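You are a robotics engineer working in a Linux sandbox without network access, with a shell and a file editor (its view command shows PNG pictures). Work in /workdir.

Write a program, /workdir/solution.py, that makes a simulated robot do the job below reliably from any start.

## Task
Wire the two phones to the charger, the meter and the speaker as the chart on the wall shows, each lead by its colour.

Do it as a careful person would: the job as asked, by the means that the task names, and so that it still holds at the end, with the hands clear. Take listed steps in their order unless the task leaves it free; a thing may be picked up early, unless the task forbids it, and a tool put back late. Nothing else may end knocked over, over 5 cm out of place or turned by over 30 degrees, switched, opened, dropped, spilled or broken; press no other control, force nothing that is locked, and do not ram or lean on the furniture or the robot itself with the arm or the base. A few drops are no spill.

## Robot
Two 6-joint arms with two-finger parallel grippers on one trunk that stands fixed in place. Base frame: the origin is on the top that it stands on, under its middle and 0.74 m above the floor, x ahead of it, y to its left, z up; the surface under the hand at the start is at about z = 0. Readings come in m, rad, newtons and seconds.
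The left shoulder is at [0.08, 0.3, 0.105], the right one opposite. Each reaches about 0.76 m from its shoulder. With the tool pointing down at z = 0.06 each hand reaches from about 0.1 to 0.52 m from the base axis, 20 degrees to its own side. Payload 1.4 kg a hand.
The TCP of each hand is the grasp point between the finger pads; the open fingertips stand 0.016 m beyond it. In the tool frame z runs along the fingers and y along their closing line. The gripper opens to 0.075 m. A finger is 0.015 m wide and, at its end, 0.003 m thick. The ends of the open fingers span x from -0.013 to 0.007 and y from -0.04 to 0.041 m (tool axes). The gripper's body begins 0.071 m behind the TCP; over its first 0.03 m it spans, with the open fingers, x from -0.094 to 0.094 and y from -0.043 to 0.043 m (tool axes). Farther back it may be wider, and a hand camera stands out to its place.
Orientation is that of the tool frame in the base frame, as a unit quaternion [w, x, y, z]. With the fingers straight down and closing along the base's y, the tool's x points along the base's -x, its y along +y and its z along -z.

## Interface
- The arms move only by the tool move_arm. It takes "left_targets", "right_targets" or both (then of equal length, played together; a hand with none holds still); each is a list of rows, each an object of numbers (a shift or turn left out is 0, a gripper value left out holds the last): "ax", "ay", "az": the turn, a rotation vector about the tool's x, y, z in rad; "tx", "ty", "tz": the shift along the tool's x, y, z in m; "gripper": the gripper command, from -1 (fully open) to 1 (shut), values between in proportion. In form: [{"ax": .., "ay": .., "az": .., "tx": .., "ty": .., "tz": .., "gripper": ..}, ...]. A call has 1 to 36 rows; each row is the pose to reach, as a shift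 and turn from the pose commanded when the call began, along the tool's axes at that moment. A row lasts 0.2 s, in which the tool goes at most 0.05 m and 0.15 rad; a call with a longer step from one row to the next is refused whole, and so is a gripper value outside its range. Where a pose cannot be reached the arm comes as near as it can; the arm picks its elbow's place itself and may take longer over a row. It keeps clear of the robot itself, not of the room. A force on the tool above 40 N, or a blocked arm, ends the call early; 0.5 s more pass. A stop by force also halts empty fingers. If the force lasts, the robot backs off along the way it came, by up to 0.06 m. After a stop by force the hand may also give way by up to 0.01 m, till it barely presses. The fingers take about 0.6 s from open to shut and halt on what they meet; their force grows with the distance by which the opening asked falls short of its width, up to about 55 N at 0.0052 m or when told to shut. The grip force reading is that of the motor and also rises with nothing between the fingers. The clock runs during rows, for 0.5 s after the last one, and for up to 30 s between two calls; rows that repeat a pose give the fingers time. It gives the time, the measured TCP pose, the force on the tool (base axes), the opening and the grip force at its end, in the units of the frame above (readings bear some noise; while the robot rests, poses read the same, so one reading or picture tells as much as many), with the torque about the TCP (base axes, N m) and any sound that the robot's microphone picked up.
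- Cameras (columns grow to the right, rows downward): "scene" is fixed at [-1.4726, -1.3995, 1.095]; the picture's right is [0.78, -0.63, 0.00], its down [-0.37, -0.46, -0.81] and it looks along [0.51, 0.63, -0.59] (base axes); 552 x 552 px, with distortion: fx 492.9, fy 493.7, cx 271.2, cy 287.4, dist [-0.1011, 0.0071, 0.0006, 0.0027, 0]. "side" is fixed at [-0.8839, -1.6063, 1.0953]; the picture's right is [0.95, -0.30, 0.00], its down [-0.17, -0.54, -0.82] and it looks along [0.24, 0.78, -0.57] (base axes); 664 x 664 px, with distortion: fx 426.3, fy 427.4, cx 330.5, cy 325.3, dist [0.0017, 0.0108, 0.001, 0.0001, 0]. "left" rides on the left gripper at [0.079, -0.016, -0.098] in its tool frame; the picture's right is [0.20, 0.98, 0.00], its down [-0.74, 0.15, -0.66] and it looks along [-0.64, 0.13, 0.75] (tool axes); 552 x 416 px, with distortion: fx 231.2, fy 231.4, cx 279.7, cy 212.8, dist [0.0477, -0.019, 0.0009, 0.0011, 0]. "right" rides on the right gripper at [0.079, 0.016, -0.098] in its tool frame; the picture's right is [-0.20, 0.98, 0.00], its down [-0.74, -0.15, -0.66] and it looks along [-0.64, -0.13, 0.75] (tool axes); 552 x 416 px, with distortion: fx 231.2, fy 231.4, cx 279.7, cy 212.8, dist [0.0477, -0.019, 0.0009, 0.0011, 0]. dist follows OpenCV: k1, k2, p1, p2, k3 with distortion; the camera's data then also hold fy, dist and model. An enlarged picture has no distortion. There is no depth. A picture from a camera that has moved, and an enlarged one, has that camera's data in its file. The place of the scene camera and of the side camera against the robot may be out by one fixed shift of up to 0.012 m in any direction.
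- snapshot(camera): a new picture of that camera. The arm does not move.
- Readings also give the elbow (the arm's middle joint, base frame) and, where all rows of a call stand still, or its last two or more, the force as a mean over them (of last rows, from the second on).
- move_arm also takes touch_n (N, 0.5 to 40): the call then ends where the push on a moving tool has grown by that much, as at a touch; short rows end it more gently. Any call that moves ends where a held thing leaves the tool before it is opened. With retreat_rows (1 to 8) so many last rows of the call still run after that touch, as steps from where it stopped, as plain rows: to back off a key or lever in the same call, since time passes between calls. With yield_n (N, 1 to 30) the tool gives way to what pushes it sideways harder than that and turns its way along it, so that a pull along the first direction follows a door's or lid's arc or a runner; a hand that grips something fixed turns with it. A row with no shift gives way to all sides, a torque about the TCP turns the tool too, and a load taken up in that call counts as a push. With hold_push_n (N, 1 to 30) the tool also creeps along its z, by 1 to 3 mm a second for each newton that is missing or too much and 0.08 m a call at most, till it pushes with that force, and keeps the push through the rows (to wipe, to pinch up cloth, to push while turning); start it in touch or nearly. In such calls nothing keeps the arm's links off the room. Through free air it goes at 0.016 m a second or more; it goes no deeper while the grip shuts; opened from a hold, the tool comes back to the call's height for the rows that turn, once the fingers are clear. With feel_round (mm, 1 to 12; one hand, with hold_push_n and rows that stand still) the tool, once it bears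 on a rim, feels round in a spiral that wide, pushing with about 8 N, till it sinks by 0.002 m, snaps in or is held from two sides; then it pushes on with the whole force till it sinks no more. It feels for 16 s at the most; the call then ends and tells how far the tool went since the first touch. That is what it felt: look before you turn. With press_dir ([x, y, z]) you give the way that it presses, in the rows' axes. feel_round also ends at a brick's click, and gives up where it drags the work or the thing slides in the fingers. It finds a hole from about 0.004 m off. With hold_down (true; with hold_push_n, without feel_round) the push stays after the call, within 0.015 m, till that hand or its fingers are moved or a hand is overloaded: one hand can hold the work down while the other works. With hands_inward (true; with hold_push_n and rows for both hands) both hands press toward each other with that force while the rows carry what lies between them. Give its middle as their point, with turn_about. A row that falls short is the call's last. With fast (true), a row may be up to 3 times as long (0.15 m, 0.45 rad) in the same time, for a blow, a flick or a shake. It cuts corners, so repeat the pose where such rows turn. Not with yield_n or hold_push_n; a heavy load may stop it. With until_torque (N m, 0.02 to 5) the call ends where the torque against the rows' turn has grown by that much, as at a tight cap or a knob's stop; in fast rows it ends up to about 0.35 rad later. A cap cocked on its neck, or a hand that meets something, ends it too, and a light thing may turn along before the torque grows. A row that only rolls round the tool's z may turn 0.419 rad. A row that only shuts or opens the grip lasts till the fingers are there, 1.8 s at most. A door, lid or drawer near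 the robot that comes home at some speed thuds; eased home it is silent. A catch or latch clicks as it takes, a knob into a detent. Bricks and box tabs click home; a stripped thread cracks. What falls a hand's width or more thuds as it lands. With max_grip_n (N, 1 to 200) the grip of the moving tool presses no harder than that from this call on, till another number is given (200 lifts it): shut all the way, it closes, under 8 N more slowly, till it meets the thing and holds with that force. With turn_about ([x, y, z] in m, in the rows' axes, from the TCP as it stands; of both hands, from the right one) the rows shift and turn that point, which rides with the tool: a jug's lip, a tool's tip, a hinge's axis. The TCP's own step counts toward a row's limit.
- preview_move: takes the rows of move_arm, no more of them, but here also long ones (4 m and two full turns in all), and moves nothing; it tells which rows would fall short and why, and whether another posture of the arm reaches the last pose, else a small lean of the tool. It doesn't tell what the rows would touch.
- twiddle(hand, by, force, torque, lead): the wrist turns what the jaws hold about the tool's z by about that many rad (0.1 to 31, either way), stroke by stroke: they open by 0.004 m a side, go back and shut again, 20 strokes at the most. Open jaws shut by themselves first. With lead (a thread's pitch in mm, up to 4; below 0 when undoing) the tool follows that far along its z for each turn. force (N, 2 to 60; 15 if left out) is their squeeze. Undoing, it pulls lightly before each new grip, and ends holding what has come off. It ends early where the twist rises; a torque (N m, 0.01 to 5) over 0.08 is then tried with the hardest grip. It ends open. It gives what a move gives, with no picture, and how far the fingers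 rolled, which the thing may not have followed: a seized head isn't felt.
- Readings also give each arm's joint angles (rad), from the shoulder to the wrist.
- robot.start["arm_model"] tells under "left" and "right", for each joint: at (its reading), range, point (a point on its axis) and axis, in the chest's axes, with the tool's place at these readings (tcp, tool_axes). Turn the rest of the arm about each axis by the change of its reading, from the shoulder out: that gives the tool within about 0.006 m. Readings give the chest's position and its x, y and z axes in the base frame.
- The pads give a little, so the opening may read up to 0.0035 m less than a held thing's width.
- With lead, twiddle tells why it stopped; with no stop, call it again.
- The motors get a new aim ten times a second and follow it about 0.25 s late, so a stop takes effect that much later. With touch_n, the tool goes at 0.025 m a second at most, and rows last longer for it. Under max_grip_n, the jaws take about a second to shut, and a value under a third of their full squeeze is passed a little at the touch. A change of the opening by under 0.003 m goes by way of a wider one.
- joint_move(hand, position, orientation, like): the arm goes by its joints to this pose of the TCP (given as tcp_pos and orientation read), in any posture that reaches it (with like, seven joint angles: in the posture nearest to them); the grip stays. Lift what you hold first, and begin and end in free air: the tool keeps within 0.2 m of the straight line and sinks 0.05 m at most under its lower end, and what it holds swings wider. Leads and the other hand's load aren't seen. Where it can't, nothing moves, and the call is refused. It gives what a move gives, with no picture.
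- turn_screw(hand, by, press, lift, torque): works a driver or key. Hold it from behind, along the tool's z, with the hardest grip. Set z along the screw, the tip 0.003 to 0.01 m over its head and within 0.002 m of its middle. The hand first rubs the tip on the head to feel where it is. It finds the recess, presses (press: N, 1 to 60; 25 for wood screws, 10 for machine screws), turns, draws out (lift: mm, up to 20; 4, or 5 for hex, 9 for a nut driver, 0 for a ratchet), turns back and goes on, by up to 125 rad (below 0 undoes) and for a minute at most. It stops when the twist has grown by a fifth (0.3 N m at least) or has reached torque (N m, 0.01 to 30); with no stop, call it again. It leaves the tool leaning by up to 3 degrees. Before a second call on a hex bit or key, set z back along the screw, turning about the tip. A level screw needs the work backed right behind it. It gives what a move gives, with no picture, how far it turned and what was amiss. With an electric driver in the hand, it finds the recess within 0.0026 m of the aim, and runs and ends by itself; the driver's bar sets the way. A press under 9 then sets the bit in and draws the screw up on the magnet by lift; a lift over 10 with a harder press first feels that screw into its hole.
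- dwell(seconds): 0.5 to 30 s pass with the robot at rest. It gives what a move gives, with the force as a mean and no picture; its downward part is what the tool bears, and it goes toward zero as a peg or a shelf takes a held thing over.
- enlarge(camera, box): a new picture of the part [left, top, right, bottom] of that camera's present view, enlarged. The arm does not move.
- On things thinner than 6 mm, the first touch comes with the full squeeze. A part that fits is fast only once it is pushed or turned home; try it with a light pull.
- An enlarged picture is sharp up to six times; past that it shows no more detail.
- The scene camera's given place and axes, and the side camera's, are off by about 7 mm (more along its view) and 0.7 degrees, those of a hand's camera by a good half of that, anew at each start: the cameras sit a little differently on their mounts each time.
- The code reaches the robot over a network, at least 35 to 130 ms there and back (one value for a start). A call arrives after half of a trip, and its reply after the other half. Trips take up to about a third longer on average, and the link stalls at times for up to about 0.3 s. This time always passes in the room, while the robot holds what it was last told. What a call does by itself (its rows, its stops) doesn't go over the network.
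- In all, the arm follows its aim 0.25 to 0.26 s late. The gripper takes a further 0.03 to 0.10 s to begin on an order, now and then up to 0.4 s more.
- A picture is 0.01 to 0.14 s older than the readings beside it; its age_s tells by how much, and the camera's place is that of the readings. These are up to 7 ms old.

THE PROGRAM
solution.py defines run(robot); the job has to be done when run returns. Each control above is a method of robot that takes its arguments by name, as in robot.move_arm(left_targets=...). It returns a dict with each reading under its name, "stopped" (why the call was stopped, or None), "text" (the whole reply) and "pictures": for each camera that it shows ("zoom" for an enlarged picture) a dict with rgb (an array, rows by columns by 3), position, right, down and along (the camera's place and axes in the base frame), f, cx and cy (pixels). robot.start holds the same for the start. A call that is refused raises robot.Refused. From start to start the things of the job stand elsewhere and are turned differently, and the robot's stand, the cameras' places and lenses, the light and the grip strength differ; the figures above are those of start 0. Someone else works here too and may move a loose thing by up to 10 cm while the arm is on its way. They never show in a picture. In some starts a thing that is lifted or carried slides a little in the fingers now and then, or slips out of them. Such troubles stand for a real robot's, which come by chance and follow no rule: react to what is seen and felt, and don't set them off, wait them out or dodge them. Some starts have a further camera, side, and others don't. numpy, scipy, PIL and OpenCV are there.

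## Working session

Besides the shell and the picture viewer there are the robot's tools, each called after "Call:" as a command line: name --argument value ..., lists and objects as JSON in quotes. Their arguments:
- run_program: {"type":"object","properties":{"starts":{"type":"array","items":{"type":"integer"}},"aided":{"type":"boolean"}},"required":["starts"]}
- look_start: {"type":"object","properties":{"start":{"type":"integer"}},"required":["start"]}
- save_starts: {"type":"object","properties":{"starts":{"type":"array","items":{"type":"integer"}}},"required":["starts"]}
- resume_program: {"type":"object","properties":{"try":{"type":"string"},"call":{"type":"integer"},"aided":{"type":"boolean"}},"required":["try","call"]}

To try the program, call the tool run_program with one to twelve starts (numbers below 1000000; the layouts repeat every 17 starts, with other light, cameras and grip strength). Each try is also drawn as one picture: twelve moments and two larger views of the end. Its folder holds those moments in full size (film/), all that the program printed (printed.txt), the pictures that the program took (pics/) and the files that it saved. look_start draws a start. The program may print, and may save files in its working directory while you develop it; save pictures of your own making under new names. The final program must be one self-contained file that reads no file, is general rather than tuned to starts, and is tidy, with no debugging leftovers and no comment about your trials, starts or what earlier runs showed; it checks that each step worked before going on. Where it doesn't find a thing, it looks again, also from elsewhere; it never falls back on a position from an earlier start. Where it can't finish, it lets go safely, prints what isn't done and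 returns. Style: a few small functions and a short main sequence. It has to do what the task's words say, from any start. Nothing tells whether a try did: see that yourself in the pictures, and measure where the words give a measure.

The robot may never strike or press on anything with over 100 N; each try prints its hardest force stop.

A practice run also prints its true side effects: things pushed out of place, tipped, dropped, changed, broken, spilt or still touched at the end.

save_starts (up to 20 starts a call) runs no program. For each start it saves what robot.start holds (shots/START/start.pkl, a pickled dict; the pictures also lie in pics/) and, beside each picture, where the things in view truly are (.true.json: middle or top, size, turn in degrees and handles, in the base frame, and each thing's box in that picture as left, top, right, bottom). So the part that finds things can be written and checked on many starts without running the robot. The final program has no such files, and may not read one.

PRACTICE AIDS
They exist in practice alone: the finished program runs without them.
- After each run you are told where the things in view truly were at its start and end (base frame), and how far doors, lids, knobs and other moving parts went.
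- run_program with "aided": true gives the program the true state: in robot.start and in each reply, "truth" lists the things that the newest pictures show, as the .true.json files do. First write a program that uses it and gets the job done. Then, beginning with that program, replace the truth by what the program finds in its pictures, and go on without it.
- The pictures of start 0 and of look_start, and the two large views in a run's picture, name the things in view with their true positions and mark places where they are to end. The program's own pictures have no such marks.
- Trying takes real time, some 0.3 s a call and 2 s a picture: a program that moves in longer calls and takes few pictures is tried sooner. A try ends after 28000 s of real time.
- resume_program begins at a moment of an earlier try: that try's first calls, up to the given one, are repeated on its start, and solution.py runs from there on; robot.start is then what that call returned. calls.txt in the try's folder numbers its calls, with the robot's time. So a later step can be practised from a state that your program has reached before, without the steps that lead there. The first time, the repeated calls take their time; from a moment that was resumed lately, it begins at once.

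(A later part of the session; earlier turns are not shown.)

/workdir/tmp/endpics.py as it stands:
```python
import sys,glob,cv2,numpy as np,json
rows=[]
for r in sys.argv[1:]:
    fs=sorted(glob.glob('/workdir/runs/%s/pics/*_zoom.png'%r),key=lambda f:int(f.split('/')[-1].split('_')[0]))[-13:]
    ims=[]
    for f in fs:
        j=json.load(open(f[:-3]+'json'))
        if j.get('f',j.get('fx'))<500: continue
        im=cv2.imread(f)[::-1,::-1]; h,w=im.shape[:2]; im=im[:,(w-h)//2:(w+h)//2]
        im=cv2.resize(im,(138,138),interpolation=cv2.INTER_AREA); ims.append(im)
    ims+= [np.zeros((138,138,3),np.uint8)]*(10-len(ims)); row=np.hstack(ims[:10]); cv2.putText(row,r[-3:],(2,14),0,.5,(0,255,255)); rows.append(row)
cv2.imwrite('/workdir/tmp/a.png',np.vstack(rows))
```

Call:
run_program --starts '[340,342,343,345,347,348,350,351,352,353,355,356]'

```text
start 340: the program ran to its end; ended at 1036 s after 680 calls; force stops 0; side effects: none; picture: runs/040_start340/film.png
truly, at the start (base frame, m): black lead middle [0.278, 0.228, 0.002]; black plug middle [0.386, 0.232, 0.005], turned -102.0 degrees; black plug middle [0.374, 0.179, 0.005], turned -102.0 degrees; orange lead middle [0.263, 0.038, 0.002]; orange plug middle [0.35, 0.099, 0.005], turned -70.0 degrees; orange plug middle [0.367, 0.047, 0.004], turned -70.0 degrees; red lead middle [0.308, -0.079, 0.003]; red plug middle [0.396, -0.019, 0.006], turned -72.0 degrees; red plug middle [0.413, -0.07, 0.006], turned -72.0 degrees; purple lead middle [0.187, -0.07, 0.002]; purple plug middle [0.288, -0.037, 0.005], turned -86.0 degrees; purple plug middle [0.29, -0.091, 0.004], turned -86.0 degrees; blue lead middle [0.271, -0.258, 0.002]; blue plug middle [0.375, -0.25, 0.004], turned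 -101.0 degrees; blue plug middle [0.367, -0.303, 0.005], turned -101.0 degrees; pink phone middle [0.531, -0.263, 0.038], turned -90.0 degrees
truly, at the end (base frame, m): black lead middle [0.352, 0.125, 0.021]; black plug middle [0.454, 0.155, 0.046], turned -90.0 degrees; black plug middle [0.454, 0.097, 0.037], turned -90.0 degrees; orange lead middle [0.363, -0.112, 0.026]; orange plug middle [0.452, -0.082, 0.046], turned 90.0 degrees; orange plug middle [0.45, -0.146, 0.046], turned 90.0 degrees; red lead middle [0.361, 0.097, 0.027]; red plug middle [0.452, 0.195, 0.046], turned -90.0 degrees; red plug middle [0.452, 0.002, 0.046], turned -90.0 degrees; purple lead middle [0.352, -0.223, 0.022]; purple plug middle [0.452, -0.186, 0.046], turned -90.0 degrees; purple plug middle [0.45, -0.263, 0.038], turned -90.0 degrees; blue lead middle [0.353, 0.017, 0.022]; blue plug middle [0.45, 0.07, 0.037], turned -90.0 degrees; blue plug middle [0.452, -0.04, 0.046], turned -90.0 degrees; blue swivel cap middle [0.26, -0.428, 0.007], turned -90.0 degrees
Trying again: another lead lies across one orange plug
All five leads are plugged in.

start 342: the program ran to its end; ended at 860 s after 580 calls; force stops 0; side effects: none; picture: runs/040_start342/film.png
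truly, at the start (base frame, m): black lead middle [0.298, 0.386, 0.002]; black plug middle [0.404, 0.365, 0.005], turned -116.0 degrees; black plug middle [0.381, 0.316, 0.005], turned -116.0 degrees; orange lead middle [0.307, 0.206, 0.002]; orange plug middle [0.406, 0.244, 0.005], turned -84.0 degrees; orange plug middle [0.411, 0.19, 0.004], turned -84.0 degrees; red lead middle [0.241, 0.119, 0.002]; red plug middle [0.348, 0.123, 0.006], turned -103.0 degrees; red plug middle [0.336, 0.07, 0.006], turned -103.0 degrees; purple lead middle [0.292, 0.038, 0.002]; purple plug middle [0.4, 0.031, 0.005], turned -114.0 degrees; purple plug middle [0.377, -0.018, 0.004], turned -114.0 degrees; blue lead middle [0.206, -0.087, 0.002]; blue plug middle [0.31, -0.081, 0.004], turned -102.0 degrees; test speaker middle [0.499, 0.325, 0.066], turned -90.0 degrees; lock knob middle [0.365, -0.33, 0.009], turned -90.0 degrees
truly, at the end (base frame, m): black lead middle [0.352, 0.277, 0.021]; black plug middle [0.454, 0.305, 0.046], turned -90.0 degrees; black plug middle [0.454, 0.247, 0.037], turned -90.0 degrees; orange lead middle [0.353, 0.037, 0.024]; orange plug middle [0.452, 0.068, 0.046], turned -90.0 degrees; orange plug middle [0.45, 0.004, 0.046], turned -90.0 degrees; red lead middle [0.361, 0.249, 0.027]; red plug middle [0.452, 0.345, 0.046], turned -89.0 degrees; red plug middle [0.452, 0.152, 0.046], turned -90.0 degrees; purple lead middle [0.352, -0.081, 0.022]; purple plug middle [0.452, -0.036, 0.046], turned -90.0 degrees; purple plug middle [0.45, -0.113, 0.038], turned -90.0 degrees; blue lead middle [0.353, 0.165, 0.022]; blue plug middle [0.45, 0.22, 0.038], turned -90.0 degrees; orange swivel cap middle [0.26, -0.326, 0.007], turned -90.0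 degrees; green swivel cap middle [0.308, -0.326, 0.007], turned -90.0 degrees
All five leads are plugged in.

start 343: the program ran to its end; ended at 817 s after 585 calls; force stops 0; side effects: none; picture: runs/040_start343/film.png
truly, at the start (base frame, m): black lead middle [0.277, 0.187, 0.002]; black plug middle [0.368, 0.224, 0.005], turned -67.0 degrees; black plug middle [0.389, 0.174, 0.005], turned -67.0 degrees; orange lead middle [0.217, 0.134, 0.002]; orange plug middle [0.322, 0.138, 0.005], turned -103.0 degrees; orange plug middle [0.309, 0.085, 0.004], turned -103.0 degrees; red lead middle [0.293, 0.033, 0.002]; red plug middle [0.393, 0.067, 0.006], turned -86.0 degrees; red plug middle [0.397, 0.014, 0.006], turned -86.0 degrees; purple lead middle [0.289, -0.091, 0.002]; purple plug middle [0.392, -0.07, 0.005], turned -93.0 degrees; purple plug middle [0.388, -0.124, 0.004], turned -93.0 degrees; blue lead middle [0.216, -0.229, 0.002]; blue plug middle [0.297, -0.163, 0.004], turned -66.0 degrees; blue plug middle [0.32, -0.212, 0.005], turned -66.0 degrees; test speaker middle [0.499, 0.225, 0.066], turned -90.0 degrees
truly, at the end (base frame, m): black lead middle [0.418, 0.229, 0.034]; black plug middle [0.454, 0.205, 0.046], turned -90.0 degrees; black plug middle [0.454, 0.147, 0.037], turned -90.0 degrees; orange lead middle [0.353, -0.062, 0.025]; orange plug middle [0.452, -0.032, 0.046], turned -90.0 degrees; orange plug middle [0.45, -0.096, 0.046], turned -90.0 degrees; red lead middle [0.361, 0.147, 0.022]; red plug middle [0.449, 0.244, 0.045], turned -90.0 degrees; red plug middle [0.452, 0.052, 0.046], turned -90.0 degrees; purple lead middle [0.352, -0.172, 0.022]; purple plug middle [0.452, -0.136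, 0.046], turned -90.0 degrees; purple plug middle [0.45, -0.213, 0.038], turned -90.0 degrees; blue lead middle [0.353, 0.067, 0.022]; blue plug middle [0.45, 0.12, 0.037], turned -90.0 degrees; blue plug middle [0.452, 0.01, 0.046], turned -90.0 degrees; orange swivel cap middle [0.26, -0.426, 0.007], turned -90.0 degrees
All five leads are plugged in.

start 345: the program ran to its end; ended at 833 s after 554 calls; force stops 0; side effects: none; picture: runs/040_start345/film.png
truly, at the start (base frame, m): black lead middle [0.286, 0.201, 0.002]; black plug middle [0.392, 0.18, 0.005], turned -115.0 degrees; black plug middle [0.369, 0.132, 0.005], turned -115.0 degrees; orange lead middle [0.29, 0.037, 0.002]; orange plug middle [0.372, 0.078, 0.005], turned -58.0 degrees; orange plug middle [0.399, 0.031, 0.004], turned -58.0 degrees; red lead middle [0.234, -0.022, 0.002]; red plug middle [0.339, -0.01, 0.006], turned -98.0 degrees; red plug middle [0.332, -0.063, 0.006], turned -98.0 degrees; purple lead middle [0.304, -0.177, 0.002]; purple plug middle [0.4, -0.143, 0.005], turned -77.0 degrees; purple plug middle [0.411, -0.196, 0.004], turned -77.0 degrees; blue lead middle [0.205, -0.24, 0.002]; blue plug middle [0.307, -0.217, 0.004], turned -92.0 degrees; blue plug middle [0.306, -0.271, 0.005], turned -92.0 degrees; pink phone middle [0.531, -0.263, 0.038], turned -90.0 degrees
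truly, at the end (base frame, m): black lead middle [0.352, 0.126, 0.021]; black plug middle [0.454, 0.155, 0.046], turned -90.0 degrees; black plug middle [0.454, 0.097, 0.038], turned -90.0 degrees; orange lead middle [0.359, -0.088, 0.024]; orange plug middle [0.452, -0.082, 0.046], turned -90.0 degrees; orange plug middle [0.45, -0.146, 0.046], turned -90.0 degrees; red lead middle [0.361, 0.099, 0.028]; red plug middle [0.452, 0.195, 0.046], turned -89.0 degrees; red plug middle [0.452, 0.002, 0.046], turned -90.0 degrees; purple lead middle [0.353, -0.21, 0.022]; purple plug middle [0.452, -0.186, 0.046], turned -90.0 degrees; purple plug middle [0.45, -0.264, 0.038], turned -90.0 degrees; blue lead middle [0.353, 0.011, 0.022]; blue plug middle [0.45, 0.07, 0.037], turned -90.0 degrees; blue plug middle [0.452, -0.04, 0.046], turned -90.0 degrees; blue swivel cap middle [0.26, -0.428, 0.007], turned -90.0 degrees
All five leads are plugged in.

start 347: the program ran to its end; ended at 947 s after 617 calls; force stops 0; side effects: none; picture: runs/040_start347/film.png
truly, at the start (base frame, m): black lead middle [0.193, 0.275, 0.003]; black plug middle [0.301, 0.287, 0.005], turned -99.0 degrees; black plug middle [0.293, 0.233, 0.006], turned -98.0 degrees; orange lead middle [0.299, 0.226, 0.002]; orange plug middle [0.404, 0.235, 0.005], turned -100.0 degrees; orange plug middle [0.394, 0.182, 0.004], turned -100.0 degrees; red lead middle [0.283, 0.055, 0.003]; red plug middle [0.365, 0.121, 0.006], turned -68.0 degrees; red plug middle [0.39, 0.072, 0.006], turned -67.0 degrees; purple lead middle [0.26, 0.03, 0.003]; purple plug middle [0.362, 0.013, 0.005], turned -112.0 degrees; purple plug middle [0.342, -0.037, 0.004], turned -111.0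 degrees; blue lead middle [0.285, -0.111, 0.002]; blue plug middle [0.387, -0.089, 0.004], turned -93.0 degrees; blue plug middle [0.385, -0.143, 0.005], turned -93.0 degrees; test speaker middle [0.499, 0.325, 0.066], turned -90.0 degrees
truly, at the end (base frame, m): black lead middle [0.363, 0.293, 0.021]; black plug middle [0.454, 0.247, 0.038], turned -90.0 degrees; black plug middle [0.454, 0.305, 0.046], turned -90.0 degrees; orange lead middle [0.353, 0.038, 0.023]; orange plug middle [0.452, 0.068, 0.046], turned -90.0 degrees; orange plug middle [0.45, 0.004, 0.046], turned -90.0 degrees; red lead middle [0.361, 0.249, 0.027]; red plug middle [0.452, 0.345, 0.046], turned -90.0 degrees; red plug middle [0.452, 0.152, 0.046], turned -90.0 degrees; purple lead middle [0.352, -0.073, 0.022]; purple plug middle [0.452, -0.036, 0.046], turned -90.0 degrees; purple plug middle [0.45, -0.113, 0.038], turned -90.0 degrees; blue lead middle [0.353, 0.165, 0.022]; orange swivel cap middle [0.26, -0.326, 0.007], turned -90.0 degrees; green swivel cap middle [0.308, -0.326, 0.007], turned -90.0 degrees; lock knob middle [0.365, -0.33, 0.009], turned -90.0 degrees
Trying again: another lead lies across one orange plug
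All five leads are plugged in.

start 348: the program ran to its end; ended at 972 s after 655 calls; force stops 0; side effects: none; picture: runs/040_start348/film.png
truly, at the start (base frame, m): black lead middle [0.283, 0.241, 0.002]; black plug middle [0.388, 0.266, 0.005], turned -91.0 degrees; black plug middle [0.387, 0.212, 0.005], turned -91.0 degrees; orange lead middle [0.271, 0.151, 0.002]; orange plug middle [0.376, 0.166, 0.005], turned -97.0 degrees; orange plug middle [0.369, 0.112, 0.004], turned -97.0 degrees; red lead middle [0.291, -0.025, 0.003]; purple lead middle [0.286, -0.079, 0.003]; purple plug middle [0.389, -0.099, 0.005], turned -108.0 degrees; purple plug middle [0.369, -0.138, 0.004], turned -112.0 degrees; blue lead middle [0.325, -0.278, 0.002]; blue plug middle [0.421, -0.237, 0.004], turned -82.0 degrees; blue plug middle [0.43, -0.291, 0.005], turned -82.0 degrees; test speaker middle [0.499, 0.225, 0.066], turned -90.0 degrees; guide disc middle [0.46, -0.385, 0.009], turned -90.0 degrees; purple swivel cap middle [0.308, -0.378, 0.007], turned -90.0 degrees
truly, at the end (base frame, m): black lead middle [0.352, 0.178, 0.021]; black plug middle [0.454, 0.205, 0.046], turned -90.0 degrees; black plug middle [0.454, 0.147, 0.038], turned -90.0 degrees; orange lead middle [0.353, -0.065, 0.024]; orange plug middle [0.452, -0.032, 0.046], turned -90.0 degrees; orange plug middle [0.45, -0.096, 0.046], turned -90.0 degrees; red lead middle [0.361, 0.148, 0.027]; purple lead middle [0.352, -0.173, 0.022]; purple plug middle [0.452, -0.136, 0.046], turned -90.0 degrees; purple plug middle [0.45, -0.213, 0.038], turned -90.0 degrees; blue lead middle [0.353, 0.069, 0.022]; blue plug middle [0.45, 0.12, 0.037], turned -90.0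 degrees; blue plug middle [0.452, 0.01, 0.046], turned -90.0 degrees; orange swivel cap middle [0.26, -0.426, 0.007], turned -90.0 degrees; blue swivel cap middle [0.26, -0.378, 0.007], turned -90.0 degrees; green swivel cap middle [0.308, -0.426, 0.007], turned -90.0 degrees
All five leads are plugged in.

start 350: the program ran to its end; ended at 811 s after 578 calls; force stops 0; side effects: none; picture: runs/040_start350/film.png
truly, at the start (base frame, m): black lead middle [0.259, 0.362, 0.002]; black plug middle [0.361, 0.4, 0.005], turned -84.0 degrees; black plug middle [0.367, 0.347, 0.005], turned -84.0 degrees; orange lead middle [0.255, 0.258, 0.002]; orange plug middle [0.36, 0.266, 0.005], turned -101.0 degrees; orange plug middle [0.349, 0.213, 0.004], turned -101.0 degrees; red lead middle [0.199, 0.143, 0.002]; red plug middle [0.305, 0.15, 0.006], turned -101.0 degrees; red plug middle [0.295, 0.097, 0.006], turned -101.0 degrees; purple lead middle [0.265, -0.02, 0.002]; purple plug middle [0.357, 0.032, 0.005], turned -75.0 degrees; purple plug middle [0.37, -0.02, 0.004], turned -75.0 degrees; blue lead middle [0.188, -0.046, 0.003]; blue plug middle [0.288, -0.079, 0.005], turned -124.0 degrees; blue plug middle [0.259, -0.125, 0.005], turned -123.0 degrees; test speaker middle [0.449, 0.325, 0.066], turned -90.0 degrees
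truly, at the end (base frame, m): black lead middle [0.302, 0.28, 0.02]; black plug middle [0.404, 0.305, 0.046], turned -91.0 degrees; black plug middle [0.404, 0.247, 0.037], turned -90.0 degrees; orange lead middle [0.303, 0.038, 0.024]; orange plug middle [0.402, 0.068, 0.046], turned -90.0 degrees; orange plug middle [0.4, 0.005, 0.046], turned -90.0 degrees; red lead middle [0.311, 0.249, 0.026]; red plug middle [0.402, 0.345, 0.046], turned -90.0 degrees; red plug middle [0.402, 0.152, 0.046], turned -90.0 degrees; purple lead middle [0.302, -0.073, 0.022]; purple plug middle [0.401, -0.035, 0.046], turned -90.0 degrees; purple plug middle [0.4, -0.113, 0.038], turned -90.0 degrees; blue lead middle [0.303, 0.166, 0.022]; blue plug middle [0.4, 0.22, 0.038], turned -90.0 degrees; blue plug middle [0.402, 0.11, 0.046], turned -90.0 degrees; lock knob middle [0.315, -0.33, 0.009], turned -90.0 degrees
All five leads are plugged in.

start 351: the program ran to its end; ended at 850 s after 563 calls; force stops 0; side effects: none; picture: runs/040_start351/film.png
truly, at the start (base frame, m): black lead middle [0.209, 0.402, 0.002]; black plug middle [0.317, 0.411, 0.005], turned -99.0 degrees; black plug middle [0.308, 0.358, 0.005], turned -99.0 degrees; orange lead middle [0.217, 0.273, 0.002]; orange plug middle [0.322, 0.29, 0.005], turned -95.0 degrees; orange plug middle [0.315, 0.237, 0.004], turned -95.0 degrees; red lead middle [0.188, 0.113, 0.003]; red plug middle [0.293, 0.126, 0.006], turned -71.0 degrees; purple lead middle [0.206, 0.041, 0.003]; purple plug middle [0.306, 0.063, 0.005], turned -92.0 degrees; purple plug middle [0.308, 0.009, 0.004], turned -93.0 degrees; blue lead middle [0.204, -0.116, 0.002]; blue plug middle [0.291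, -0.059, 0.004], turned -72.0 degrees; blue plug middle [0.309, -0.11, 0.005], turned -72.0 degrees; test speaker middle [0.449, 0.375, 0.066], turned -90.0 degrees; white phone middle [0.481, 0.278, 0.038], turned -90.0 degrees
truly, at the end (base frame, m): black lead middle [0.303, 0.325, 0.02]; black plug middle [0.404, 0.355, 0.046], turned -90.0 degrees; black plug middle [0.404, 0.297, 0.037], turned -90.0 degrees; orange lead middle [0.303, 0.087, 0.024]; orange plug middle [0.402, 0.118, 0.046], turned -90.0 degrees; orange plug middle [0.4, 0.054, 0.046], turned -90.0 degrees; red lead middle [0.311, 0.3, 0.025]; red plug middle [0.402, 0.202, 0.046], turned -90.0 degrees; purple lead middle [0.302, -0.02, 0.022]; purple plug middle [0.402, 0.014, 0.046], turned -90.0 degrees; purple plug middle [0.4, -0.063, 0.038], turned -90.0 degrees; blue lead middle [0.303, 0.216, 0.022]; blue plug middle [0.4, 0.27, 0.038], turned -90.0 degrees; blue plug middle [0.402, 0.16, 0.046], turned -90.0 degrees; orange bit middle [0.264, -0.535, 0.031], turned -90.0 degrees; red bit middle [0.308, -0.535, 0.031], turned -90.0 degrees
All five leads are plugged in.

start 352: the program ran to its end; ended at 1102 s after 686 calls; force stops 0; side effects: none; picture: runs/040_start352/film.png
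truly, at the start (base frame, m): black lead middle [0.227, 0.231, 0.002]; black plug middle [0.316, 0.272, 0.005], turned -66.0 degrees; black plug middle [0.341, 0.226, 0.005], turned -62.0 degrees; orange lead middle [0.186, 0.21, 0.006]; orange plug middle [0.256, 0.138, 0.011], turned 37.0 degrees; red lead middle [0.24, 0.166, 0.004]; red plug middle [0.339, 0.163, 0.006], turned -108.0 degrees; red plug middle [0.338, 0.117, 0.006], turned -109.0 degrees; purple lead middle [0.157, 0.004, 0.003]; purple plug middle [0.254, 0.057, 0.005], turned -74.0 degrees; blue lead middle [0.106, -0.069, 0.003]; blue plug middle [0.203, -0.118, 0.005], turned -104.0 degrees; test speaker middle [0.449, 0.275, 0.066], turned -90.0 degrees; guide disc middle [0.41, -0.335, 0.009], turned -90.0 degrees; lock knob middle [0.315, -0.38, 0.009], turned -90.0 degrees; white phone middle [0.481, 0.178, 0.038], turned -90.0 degrees
truly, at the end (base frame, m): black lead middle [0.308, 0.255, 0.021]; black plug middle [0.404, 0.255, 0.046], turned -90.0 degrees; black plug middle [0.404, 0.197, 0.037], turned -90.0 degrees; orange lead middle [0.305, -0.016, 0.03]; red lead middle [0.311, 0.199, 0.027]; red plug middle [0.402, 0.295, 0.046], turned -90.0 degrees; red plug middle [0.402, 0.102, 0.046], turned -90.0 degrees; purple lead middle [0.302, -0.122, 0.022]; purple plug middle [0.401, -0.086, 0.046], turned -90.0 degrees; purple plug middle [0.4, -0.163, 0.038], turned -90.0 degrees; blue lead middle [0.316, 0.116, 0.026]; blue plug middle [0.402, 0.06, 0.046], turned 90.0 degrees; green swivel cap middle [0.258, -0.376, 0.007], turned -90.0 degrees; lock knob middle [0.315, -0.38, 0.009], turned -90.0 degrees; purple swivel cap middle [0.258, -0.328, 0.007], turned -90.0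 degrees; guide disc middle [0.41, -0.335, 0.009], turned -90.0 degrees
Trying again: another lead lies across one blue plug
Trying again: another lead lies across one orange plug
All five leads are plugged in.

start 353: the program ran to its end; ended at 886 s after 609 calls; force stops 0; side effects: none; picture: runs/040_start353/film.png
truly, at the start (base frame, m): black lead middle [0.301, 0.293, 0.002]; black plug middle [0.403, 0.259, 0.005], turned -123.0 degrees; black plug middle [0.374, 0.213, 0.005], turned -123.0 degrees; orange lead middle [0.253, 0.078, 0.003]; orange plug middle [0.355, 0.136, 0.005], turned -70.0 degrees; orange plug middle [0.344, 0.074, 0.004], turned -69.0 degrees; red lead middle [0.256, 0.006, 0.003]; red plug middle [0.351, 0.018, 0.006], turned -104.0 degrees; red plug middle [0.362, -0.038, 0.006], turned -100.0 degrees; purple lead middle [0.295, -0.106, 0.002]; purple plug middle [0.397, -0.078, 0.005], turned -89.0 degrees; purple plug middle [0.397, -0.132, 0.004], turned -89.0 degrees; blue lead middle [0.254, -0.189, 0.002]; blue plug middle [0.358, -0.186, 0.004], turned -103.0 degrees; blue plug middle [0.347, -0.239, 0.005], turned -103.0 degrees; test speaker middle [0.499, 0.225, 0.066], turned -90.0 degrees
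truly, at the end (base frame, m): black lead middle [0.359, 0.182, 0.022]; black plug middle [0.454, 0.147, 0.038], turned -90.0 degrees; black plug middle [0.454, 0.205, 0.046], turned -90.0 degrees; orange lead middle [0.353, -0.062, 0.024]; orange plug middle [0.452, -0.032, 0.046], turned -90.0 degrees; orange plug middle [0.45, -0.096, 0.046], turned -90.0 degrees; red lead middle [0.362, 0.147, 0.029]; red plug middle [0.452, 0.052, 0.046], turned 90.0 degrees; red plug middle [0.452, 0.245, 0.046], turned 90.0 degrees; purple lead middle [0.352, -0.172, 0.022]; purple plug middle [0.452, -0.136, 0.046], turned -90.0 degrees; purple plug middle [0.45, -0.213, 0.038], turned -90.0 degrees; blue lead middle [0.353, 0.067, 0.022]; blue plug middle [0.45, 0.12, 0.037], turned -90.0 degrees; blue plug middle [0.452, 0.01, 0.046], turned -90.0 degrees; orange swivel cap middle [0.26, -0.426, 0.007], turned -90.0 degrees
All five leads are plugged in.

start 355: the program ran to its end; ended at 851 s after 598 calls; force stops 0; side effects: none; picture: runs/040_start355/film.png
truly, at the start (base frame, m): black lead middle [0.277, 0.17, 0.003]; black plug middle [0.368, 0.229, 0.005], turned -71.0 degrees; black plug middle [0.386, 0.179, 0.005], turned -71.0 degrees; orange lead middle [0.286, 0.105, 0.003]; orange plug middle [0.391, 0.092, 0.005], turned -110.0 degrees; orange plug middle [0.37, 0.043, 0.004], turned -111.0 degrees; red lead middle [0.258, -0.039, 0.002]; red plug middle [0.364, -0.03, 0.006], turned -100.0 degrees; red plug middle [0.354, -0.083, 0.006], turned -100.0 degrees; purple lead middle [0.286, -0.182, 0.004]; purple plug middle [0.376, -0.132, 0.005], turned -78.0 degrees; purple plug middle [0.392, -0.182, 0.004], turned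 -80.0 degrees; blue lead middle [0.3, -0.233, 0.002]; blue plug middle [0.401, -0.261, 0.004], turned -120.0 degrees; blue plug middle [0.374, -0.308, 0.005], turned -121.0 degrees; pink phone middle [0.531, -0.263, 0.038], turned -90.0 degrees
truly, at the end (base frame, m): black lead middle [0.352, 0.126, 0.021]; black plug middle [0.454, 0.155, 0.046], turned -90.0 degrees; black plug middle [0.454, 0.097, 0.037], turned -90.0 degrees; orange lead middle [0.352, -0.114, 0.024]; orange plug middle [0.452, -0.082, 0.046], turned -90.0 degrees; orange plug middle [0.449, -0.146, 0.046], turned -90.0 degrees; red lead middle [0.361, 0.098, 0.027]; red plug middle [0.452, 0.195, 0.046], turned -90.0 degrees; red plug middle [0.452, 0.002, 0.046], turned -90.0 degrees; purple lead middle [0.352, -0.222, 0.022]; purple plug middle [0.451, -0.186, 0.046], turned -90.0 degrees; purple plug middle [0.45, -0.263, 0.038], turned -90.0 degrees; blue lead middle [0.353, 0.018, 0.022]; blue plug middle [0.45, 0.07, 0.038], turned -90.0 degrees; blue plug middle [0.452, -0.04, 0.046], turned -90.0 degrees; blue swivel cap middle [0.26, -0.428, 0.007], turned -90.0 degrees
All five leads are plugged in.

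start 356: the program ran to its end; ended at 993 s after 669 calls; force stops 0; side effects: none; picture: runs/040_start356/film.png
truly, at the start (base frame, m): black lead middle [0.305, 0.296, 0.002]; black plug middle [0.407, 0.261, 0.005], turned -124.0 degrees; black plug middle [0.377, 0.216, 0.005], turned -124.0 degrees; orange lead middle [0.267, 0.128, 0.002]; orange plug middle [0.373, 0.131, 0.005], turned -103.0 degrees; red lead middle [0.255, -0.077, 0.003]; purple lead middle [0.317, -0.104, 0.003]; purple plug middle [0.412, -0.06, 0.005], turned -81.0 degrees; purple plug middle [0.421, -0.113, 0.004], turned -81.0 degrees; blue lead middle [0.275, -0.286, 0.002]; blue plug middle [0.366, -0.243, 0.004], turned -72.0 degrees; blue plug middle [0.384, -0.294, 0.005], turned -72.0 degrees; test speaker middle [0.499, 0.225, 0.066], turned -90.0 degrees; red swivel cap middle [0.308, -0.33, 0.007], turned -90.0 degrees; guide disc middle [0.46, -0.385, 0.009], turned -90.0 degrees; purple swivel cap middle [0.308, -0.378, 0.007], turned -90.0 degrees
truly, at the end (base frame, m): black lead middle [0.354, 0.165, 0.02]; black plug middle [0.454, 0.205, 0.046], turned -90.0 degrees; black plug middle [0.454, 0.147, 0.037], turned -90.0 degrees; orange lead middle [0.353, -0.062, 0.024]; orange plug middle [0.452, -0.032, 0.046], turned -90.0 degrees; orange plug middle [0.45, -0.096, 0.046], turned -90.0 degrees; red lead middle [0.383, 0.133, 0.029]; purple lead middle [0.352, -0.172, 0.022]; purple plug middle [0.452, -0.136, 0.046], turned -90.0 degrees; purple plug middle [0.45, -0.213, 0.038], turned -90.0 degrees; blue lead middle [0.354, 0.074, 0.022]; blue plug middle [0.45, 0.12, 0.037], turned -90.0 degrees; blue plug middle [0.452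, 0.01, 0.046], turned -90.0 degrees; orange swivel cap middle [0.26, -0.426, 0.007], turned -90.0 degrees; green swivel cap middle [0.308, -0.426, 0.007], turned -90.0 degrees; blue swivel cap middle [0.26, -0.378, 0.007], turned -90.0 degrees
All five leads are plugged in.
```

```bash
cd /workdir; python3 tmp/endpics.py 040_start{343,342,347,348,351,352,356}
```

```text
(no output)
```

View /workdir/tmp/a.png

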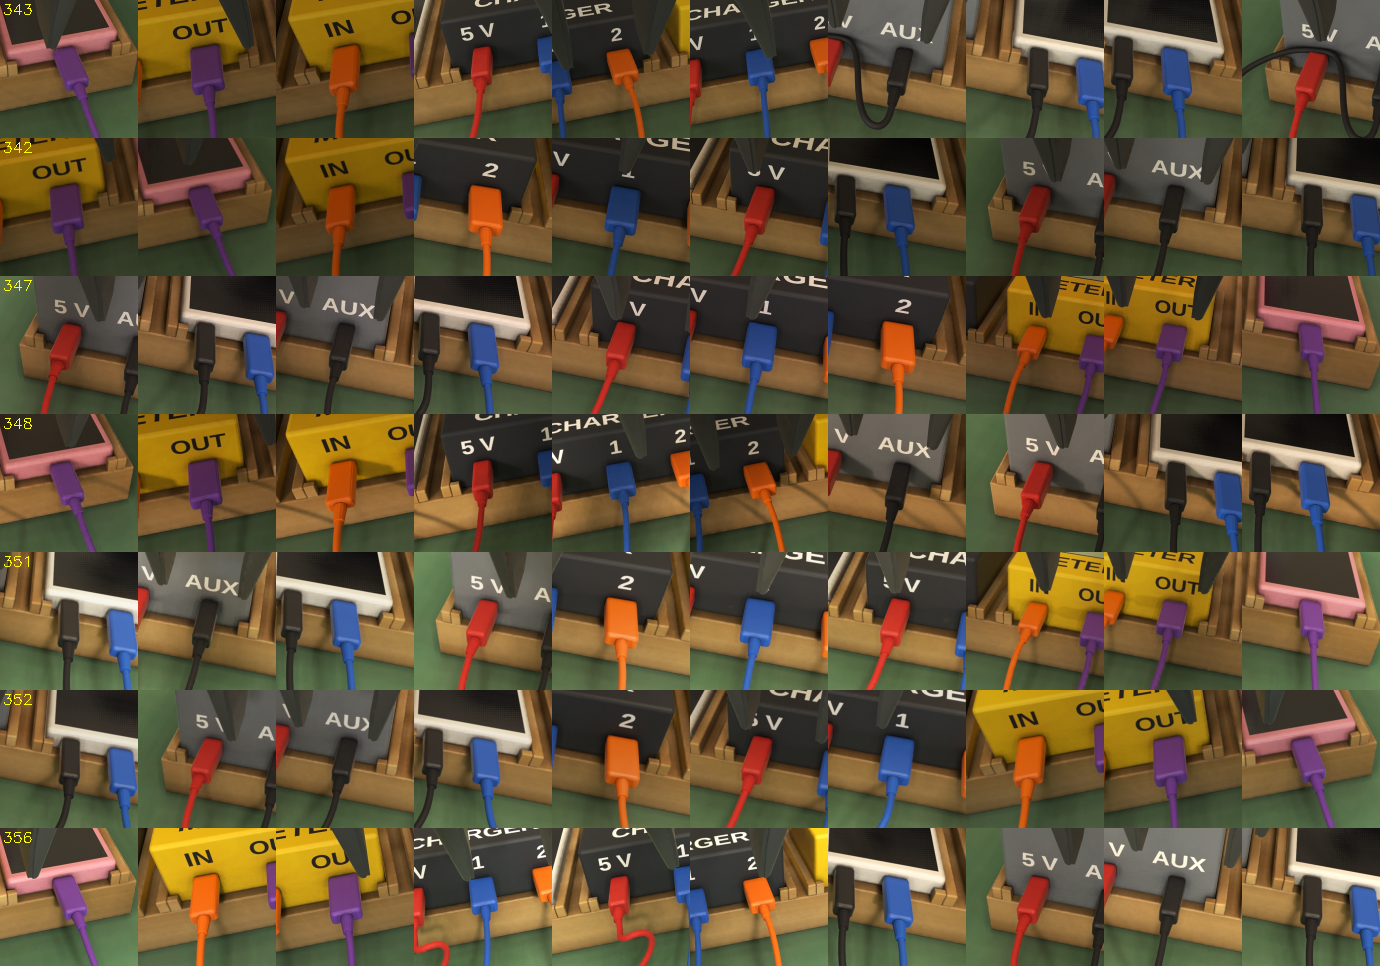

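```bash
cd /workdir; cmp solution.py tmp/clean_040.py && echo same; wc -l solution.py dev/*.py; cat dev/g_job.py
```

```text
same
  1420 solution.py
    81 dev/a_geom.py
   214 dev/b_vision.py
    36 dev/base.py
   103 dev/c_things.py
   239 dev/d_hand.py
    17 dev/e1.py
    16 dev/e2.py
    19 dev/e3.py
    22 dev/e4.py
    13 dev/e5.py
   162 dev/e_find.py
   397 dev/f_handle.py
   252 dev/g_job.py
    90 dev/geo0.py
    55 dev/hook.py
    11 dev/t1.py
    45 dev/t2.py
    45 dev/t3.py
    22 dev/t4.py
    25 dev/t5.py
   121 dev/vis0.py
    22 dev/x1.py
    32 dev/x10.py
    22 dev/x11.py
    11 dev/x12.py
    65 dev/x2.py
    78 dev/x3.py
   102 dev/x4.py
    16 dev/x5.py
     9 dev/x6.py
    33 dev/x7.py
    41 dev/x8.py
    37 dev/x9.py
  3873 total


# ---------------------------------------------------------------- the leads

LOOP_DEPTH, LOOP_MARGIN = -.2, .015  # how far a connected lead's loop reaches, behind and beside its sockets
SPAN = .22  # plugs of one lead that are farther apart drag each other
SIDING = np.array([-.1, .35, 0])  # beside the shelf, where a lead can wait out of the way
MOST_LIFTS, MOST_MOVES, ROUNDS = 3, 14, 3
Move = namedtuple('Move', 'cost plug grasp socket direct goal')


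class Lead:
    """A lead with its two sockets, left one first."""

    def __init__(self, colour, sockets):
        self.colour, self.sockets = colour, sockets
        self.ys = [socket_pose(name)[1, 3] for name in sockets]
        self.place = np.array([-.12, np.mean(self.ys), 0])  # where its loose plugs were last
        self.moves, self.moves_aside, self.lifts = 0, 0, 0

    def loose(self, bench):
        return [name for name in self.sockets if name not in bench.seated]

    def other(self, socket):
        return self.sockets[socket == self.sockets[0]]

    def side(self, socket):
        """1 for the left end and -1 for the right one."""
        return 1 if socket == self.sockets[0] else -1

    def inside(self, place):
        """How far a place lies within the stretch of table that its plugs and its loop will take up."""
        margin = LOOP_MARGIN + .3 * max(place[0] + .1, 0)
        return min(place[0] - LOOP_DEPTH, place[1] - min(self.ys) + margin, max(self.ys) + margin - place[1])

    def covers(self, place):
        return self.inside(place) > 0

    def costs(self, bench, hand, side, anchor):
        """For each spot on the table, how badly it suits a plug that belongs to one side of its other end's place."""
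        others = bench.clutter(set(LEAD_COLOURS) - {self.colour})
        risk = cv2.GaussianBlur(cv2.dilate(others, np.ones((27, 35))), (0, 0), 13)[::10, ::10].ravel()
        (x, y, _), beside, from_base = SPOTS.T, (SPOTS[:, 1] - anchor[1]) * side, SPOTS + hand.errors[18:]
        barred = (x > -.08) | (y < -.32) | (y > .42) | (hand.outward * from_base[:, 1] < -.16)
        awkward = (beside < .05) | (norm(SPOTS - anchor, axis=1) > SPAN) | (from_base[:, 0] < .27)
        for arm, lean in product(bench.hands, (0, .05 * side)):
            awkward |= norm((from_base - arm.points[0] - [0, lean, 0])[:, :2], axis=1) < .265
        return np.hypot(x + .12, beside - .08) + .35 * risk + .4 * awkward + barred


def read_chart(bench):
    """The leads that the chart on the wall shows."""
    for x, y in ((-.12, -.03), (-.06, -.03), (-.12, .04)):
        bench.hand.travel(tool((x, y, .23), 0, 80 * DEG))
        picture = bench.hand.look(np.array([.2, -.035, .2]), .52)
        show('chart', picture)  #D
        colours = chart_colours(picture)
        if colours:
            return [Lead(colour, [name for name, line in zip(SOCKETS, colours) if line == colour])
                    for colour in LEAD_COLOURS]
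    raise Trouble('the chart cannot be read')


def choose_lead(bench, leads):
    """The lead to connect next, and the leftmost of those that its loop would lie over, or None.

    It is the one that has been begun, or else the one that would lie over the fewest others.
    """
    views = [view for y in (.2, -.02, -.24)[::bench.hand.outward] if (view := bench.look_over([-.13, y]))]
    seen = {lead: [middle(pose) for view in views for pose in spot_plugs(view, lead.colour, .77)] for lead in leads}
    for lead in filter(seen.get, leads):
        lead.place = np.median(seen[lead], 0)
        say('survey', lead.colour, np.round(np.array(seen[lead])[:, :2] * 1000).astype(int).tolist())  #D
    buried = {lead: [other for other in leads if other is not lead and any(map(lead.covers, seen[other]))]
              for lead in leads}
    lead = min(leads, key=lambda lead: (len(lead.loose(bench)), not lead.lifts, len(buried[lead]),
                                        -max([other.place[1] for other in buried[lead]] or [0])))
    say('ORDER', lead.colour, {lead.colour: [other.colour for other in buried[lead]] for lead in leads})  #D
    return lead, max(buried[lead], key=lambda other: other.place[1], default=None)


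def snag(bench, leads, plug):
    """How badly other leads, above all connected ones, cross a plug's cable close behind it."""
    behind = np.arange(.03, .13, MM)
    pixels = TopView.pixels(carry(plug.pose, grid(-behind, np.arange(-6, 7, 3) * MM, [0]))).reshape(len(behind), -1, 2)
    return max((.5 if lead.loose(bench) else 3) * (peek(bench.maps[lead.colour], pixels).mean(1) * (.13 - behind)).max()
               for lead in leads if lead.colour != plug.colour) / .1


def sockets_for(bench, lead, plug):
    """The free sockets that suit a plug. A lead keeps the bend that it lay in, so its left end belongs on the left."""
    fitting = [name for name in lead.loose(bench) if plug.kind in (SOCKETS[name][1], 'cable')]
    if len(fitting) < 2:
        return fitting
    beside = grid(np.linspace(-.16, 0, 80), np.r_[-.08:-.012:MM, .013:.081:MM], [0])
    rest = peek(bench.maps[lead.colour], TopView.pixels(carry(plug.pose @ plug.ahead, beside)))
    say('  side', lead.colour, fmt(plug.pose), round(rest[beside[:, 1] > 0].sum()), round(rest[beside[:, 1] < 0].sum()))  #D
    return [fitting[int(rest @ np.sign(beside[:, 1]) > 0)]]


def laid_out(lead, socket, others):
    """Whether a lead has been lifted clear, and its other plug has come to lie flat where it can wait."""
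    for other in others:
        way, twisted = middle(other.pose) - socket_pose(socket)[:3, 3], curled(other.pose, 85) or leans(other)
        if other.kind != 'cable' and not twisted and way[1] * lead.side(socket) < -.02 and norm(way) < SPAN + .03:
            return lead.lifts > 0
    return lead.lifts >= MOST_LIFTS


def possible_moves(bench, leads, lead, plug, others, aside):
    """The ways to take a plug straight into a socket, or else to a better spot or aside, with their costs.

    A move with a goal lifts the whole lead. Only a plain grip does that, as others would kink the cable.
    A plug by a connected lead's loop goes in first, as its other end would drag it under that.
    """
    both_loose, grip = len(lead.loose(bench)) == 2, grasp_pose(plug.size)
    in_loop = max(other.inside(middle(plug.pose) + [.04, 0, 0]) * (not other.loose(bench)) for other in leads)
    for grasp, socket in product(possible_grasps(bench, plug), sockets_for(bench, lead, plug)):
        hand, seat, side = grasp.hand, socket_pose(socket), lead.side(socket)
        goal = SIDING + [0, .04 * side, 0] if aside else seat[:3, 3]
        outward = hand.outward * (goal[1] + hand.errors[19])
        leeway = hand.leeway(upright(plug.pose) @ grip, seat @ grip, shift(0, 0, .06) @ seat @ grip)
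        plain = plug.kind != 'cable' and not on_edge(plug) and not grasp.turn
        ready = not both_loose or not aside and laid_out(lead, socket, others)
        direct = plain and ready and grasp.tilt == TILT and leeway > .08
        if direct:
            cost = .5 * max(.25 - leeway, 0) + .03 * (plug.kind != 'A') - 3 * in_loop
        elif plug.kind == 'cable':
            cost = 2.3 + .2 * grasp.turn + abs(grasp.tilt) + (plug.pose[0, 3] > -.09) - .3 * outward
        else:
            cost = 1 + .8 * (not plain) + .1 * grasp.turn + abs(grasp.tilt - 22 * DEG) - .3 * outward
        cost += 2.5 * bench.tries(plug) + (grasp.cramp > 0) + .8 * grasp.cramp / MM - MM * (hand is bench.hand)
        if both_loose and not direct:
            cost += snag(bench, leads, plug)
        if both_loose and plain and not direct:
            goal = goal + [0, hand.outward * max(-.1 - outward, 0), 0]
            yield Move(cost + lead.costs(bench, hand, -side, goal).min(), plug, grasp, socket, direct, goal)
        else:
            yield Move(cost, plug, grasp, socket, direct, None)


def lay_out(bench, lead, move):
    """Lift a lead clear and lay it down again; gives the spot of its other plug.

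    The held plug first goes forward, so that cables that cross its own slide off behind it.
    """
    hand, side = move.grasp.hand, lead.side(move.socket)
    landing = SPOTS[np.argmin(lead.costs(bench, hand, -side, move.goal))]
    say('LAID', side, landing[:2] * 1000)  #D
    lift(hand, *carry(move.plug.pose, [.1, 0, 0])[:2])
    lay(hand, landing, side)
    lead.lifts += 1
    return landing


def make_move(bench, lead, move):
    """Pick up a plug and plug it in; or lay its lead out, or just move it, and put it down.

    A plug that is twisted by its connected end is laid down on the other side of that.
    """
    plug, hand, side, other = move.plug, move.grasp.hand, lead.side(move.socket), lead.other(move.socket)
    say('MOVE', lead.colour, move.socket, move.plug.size, fmt(move.plug.pose), move.direct, hand.side, round(move.grasp.tilt / DEG), round(move.grasp.turn), 'cost %.2f' % move.cost, move.goal if move.goal is None else move.goal[:2] * 1000, hand.reply['clock'])  #D
    place = middle(plug.pose @ plug.ahead)
    lead.place, anchor = place - [0, side * .04, 0], place - [0, side * .08, 0]
    if other in bench.seated:
        lead.place, anchor = place, socket_pose(other)[:3, 3]
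        side = 1 if (place[1] > anchor[1]) != (on_edge(plug) or curled(plug.pose @ plug.ahead, 115)) else -1
    exact = pick(bench, plug, move.grasp)
    try:
        if move.goal is not None:
            lead.place = anchor = lay_out(bench, lead, move)
        elif move.direct and exact:
            return plug_in(bench, plug, move.socket)
    except bench.mishaps as mishap:
        if not hand.holds():
            raise
        print(f'Laying a plug down again: {mishap}')
    spot = put_down(plug, move.grasp, lead.costs(bench, hand, side, anchor), anchor)
    lead.place = spot if other in bench.seated else (spot + anchor) / 2


def handle(bench, leads, lead, aside):
    """Make the cheapest move with a lead, again and again, till it has been laid out or both ends are in."""
    while lead.loose(bench) and lead.moves < MOST_MOVES:
        lead.moves += 1
        try:
            plugs = find_plugs(bench, lead.colour, [SOCKETS[name][1] for name in lead.loose(bench)], lead.place)
            moves = [move for i, plug in enumerate(plugs)
                     for move in possible_moves(bench, leads, lead, plug, plugs[:i] + plugs[i + 1:], aside)]
            if not moves:
                lead.moves = MOST_MOVES
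                return print(f'No loose {lead.colour} plug is in sight and within reach.')
            make_move(bench, lead, move := min(moves, key=lambda move: move.cost))
            if move.goal is not None:
                return None
        except bench.mishaps as mishap:
            print(f'Trying again: {mishap}')
            free_hand(bench)


def inspect(bench, leads):
    """Look whether each plug is still in its socket."""
    colours = {name: lead.colour for lead in leads for name in lead.sockets}
    for hand in bench.hands:
        hand.heard.discard('pop')
    for y in (.135, -.04, -.205)[::bench.hand.outward]:
        view = bench.look_over([-.035, y])
        for name in [name for name in bench.seated if view and abs(socket_pose(name)[1, 3] - y) < .07]:
            seat, shape = socket_pose(name), plug_shape(PLUGS[SOCKETS[name][1]][:2], colours[name])
            picture = bench.hand.look(middle(seat), .08)
            picture.pose = view.pose
            share = fit(shape, [picture], seat, spread((3, 1, 1), (1, 1, 1)), (4, 2, 1))[2]
            pose = fit(shape, [picture], seat, spread((3, 1, 1), (1, 1, 1)), (4, 2, 1))[0]  #D
            say('inspect', name, fmt(gap(seat, pose)), round(share, 2), len(shape.outline(picture, pose)[0])); show('inspect', picture, (shape, pose))  #D
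            if share < .35 and len(shape.outline(picture, seat)[0]) > 40:
                bench.seated.remove(name)


def connect(bench, leads):
    """Plug in the loose leads. One that would end up under another's loop is first laid aside."""
    for lead in leads:
        lead.moves = lead.lifts = 0
    while waiting := [lead for lead in leads if lead.loose(bench) and lead.moves < MOST_MOVES]:
        lead, in_the_way = choose_lead(bench, waiting)
        if in_the_way and in_the_way.moves_aside < 2 == len(in_the_way.loose(bench)) == len(lead.loose(bench)):
            handle(bench, leads, in_the_way, aside=True)
            in_the_way.moves_aside += 1
            in_the_way.lifts = lead.lifts = 0
        else:
            handle(bench, leads, lead, aside=False)
        if any('pop' in hand.heard for hand in bench.hands):
            inspect(bench, leads)


def run(robot):
    bench, leads = Bench(robot), None
    for _ in range(ROUNDS):
        try:
            for hand in bench.hands * (not leads):
                calibrate(bench, hand)
            leads = leads or read_chart(bench)
            connect(bench, leads)
            inspect(bench, leads)
        except bench.mishaps as mishap:
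            print(f'Starting over: {mishap}')
        if len(bench.seated) == len(SOCKETS):
            break
    with suppress(*bench.mishaps):
        bench.hand.park()
    empty = [name for name in SOCKETS if name not in bench.seated]
    print(f'Not plugged in: {", ".join(empty)}' if empty else 'All five leads are plugged in.')
    print('\n' * 3 + ' ' * 3000 + '.')  #D
```

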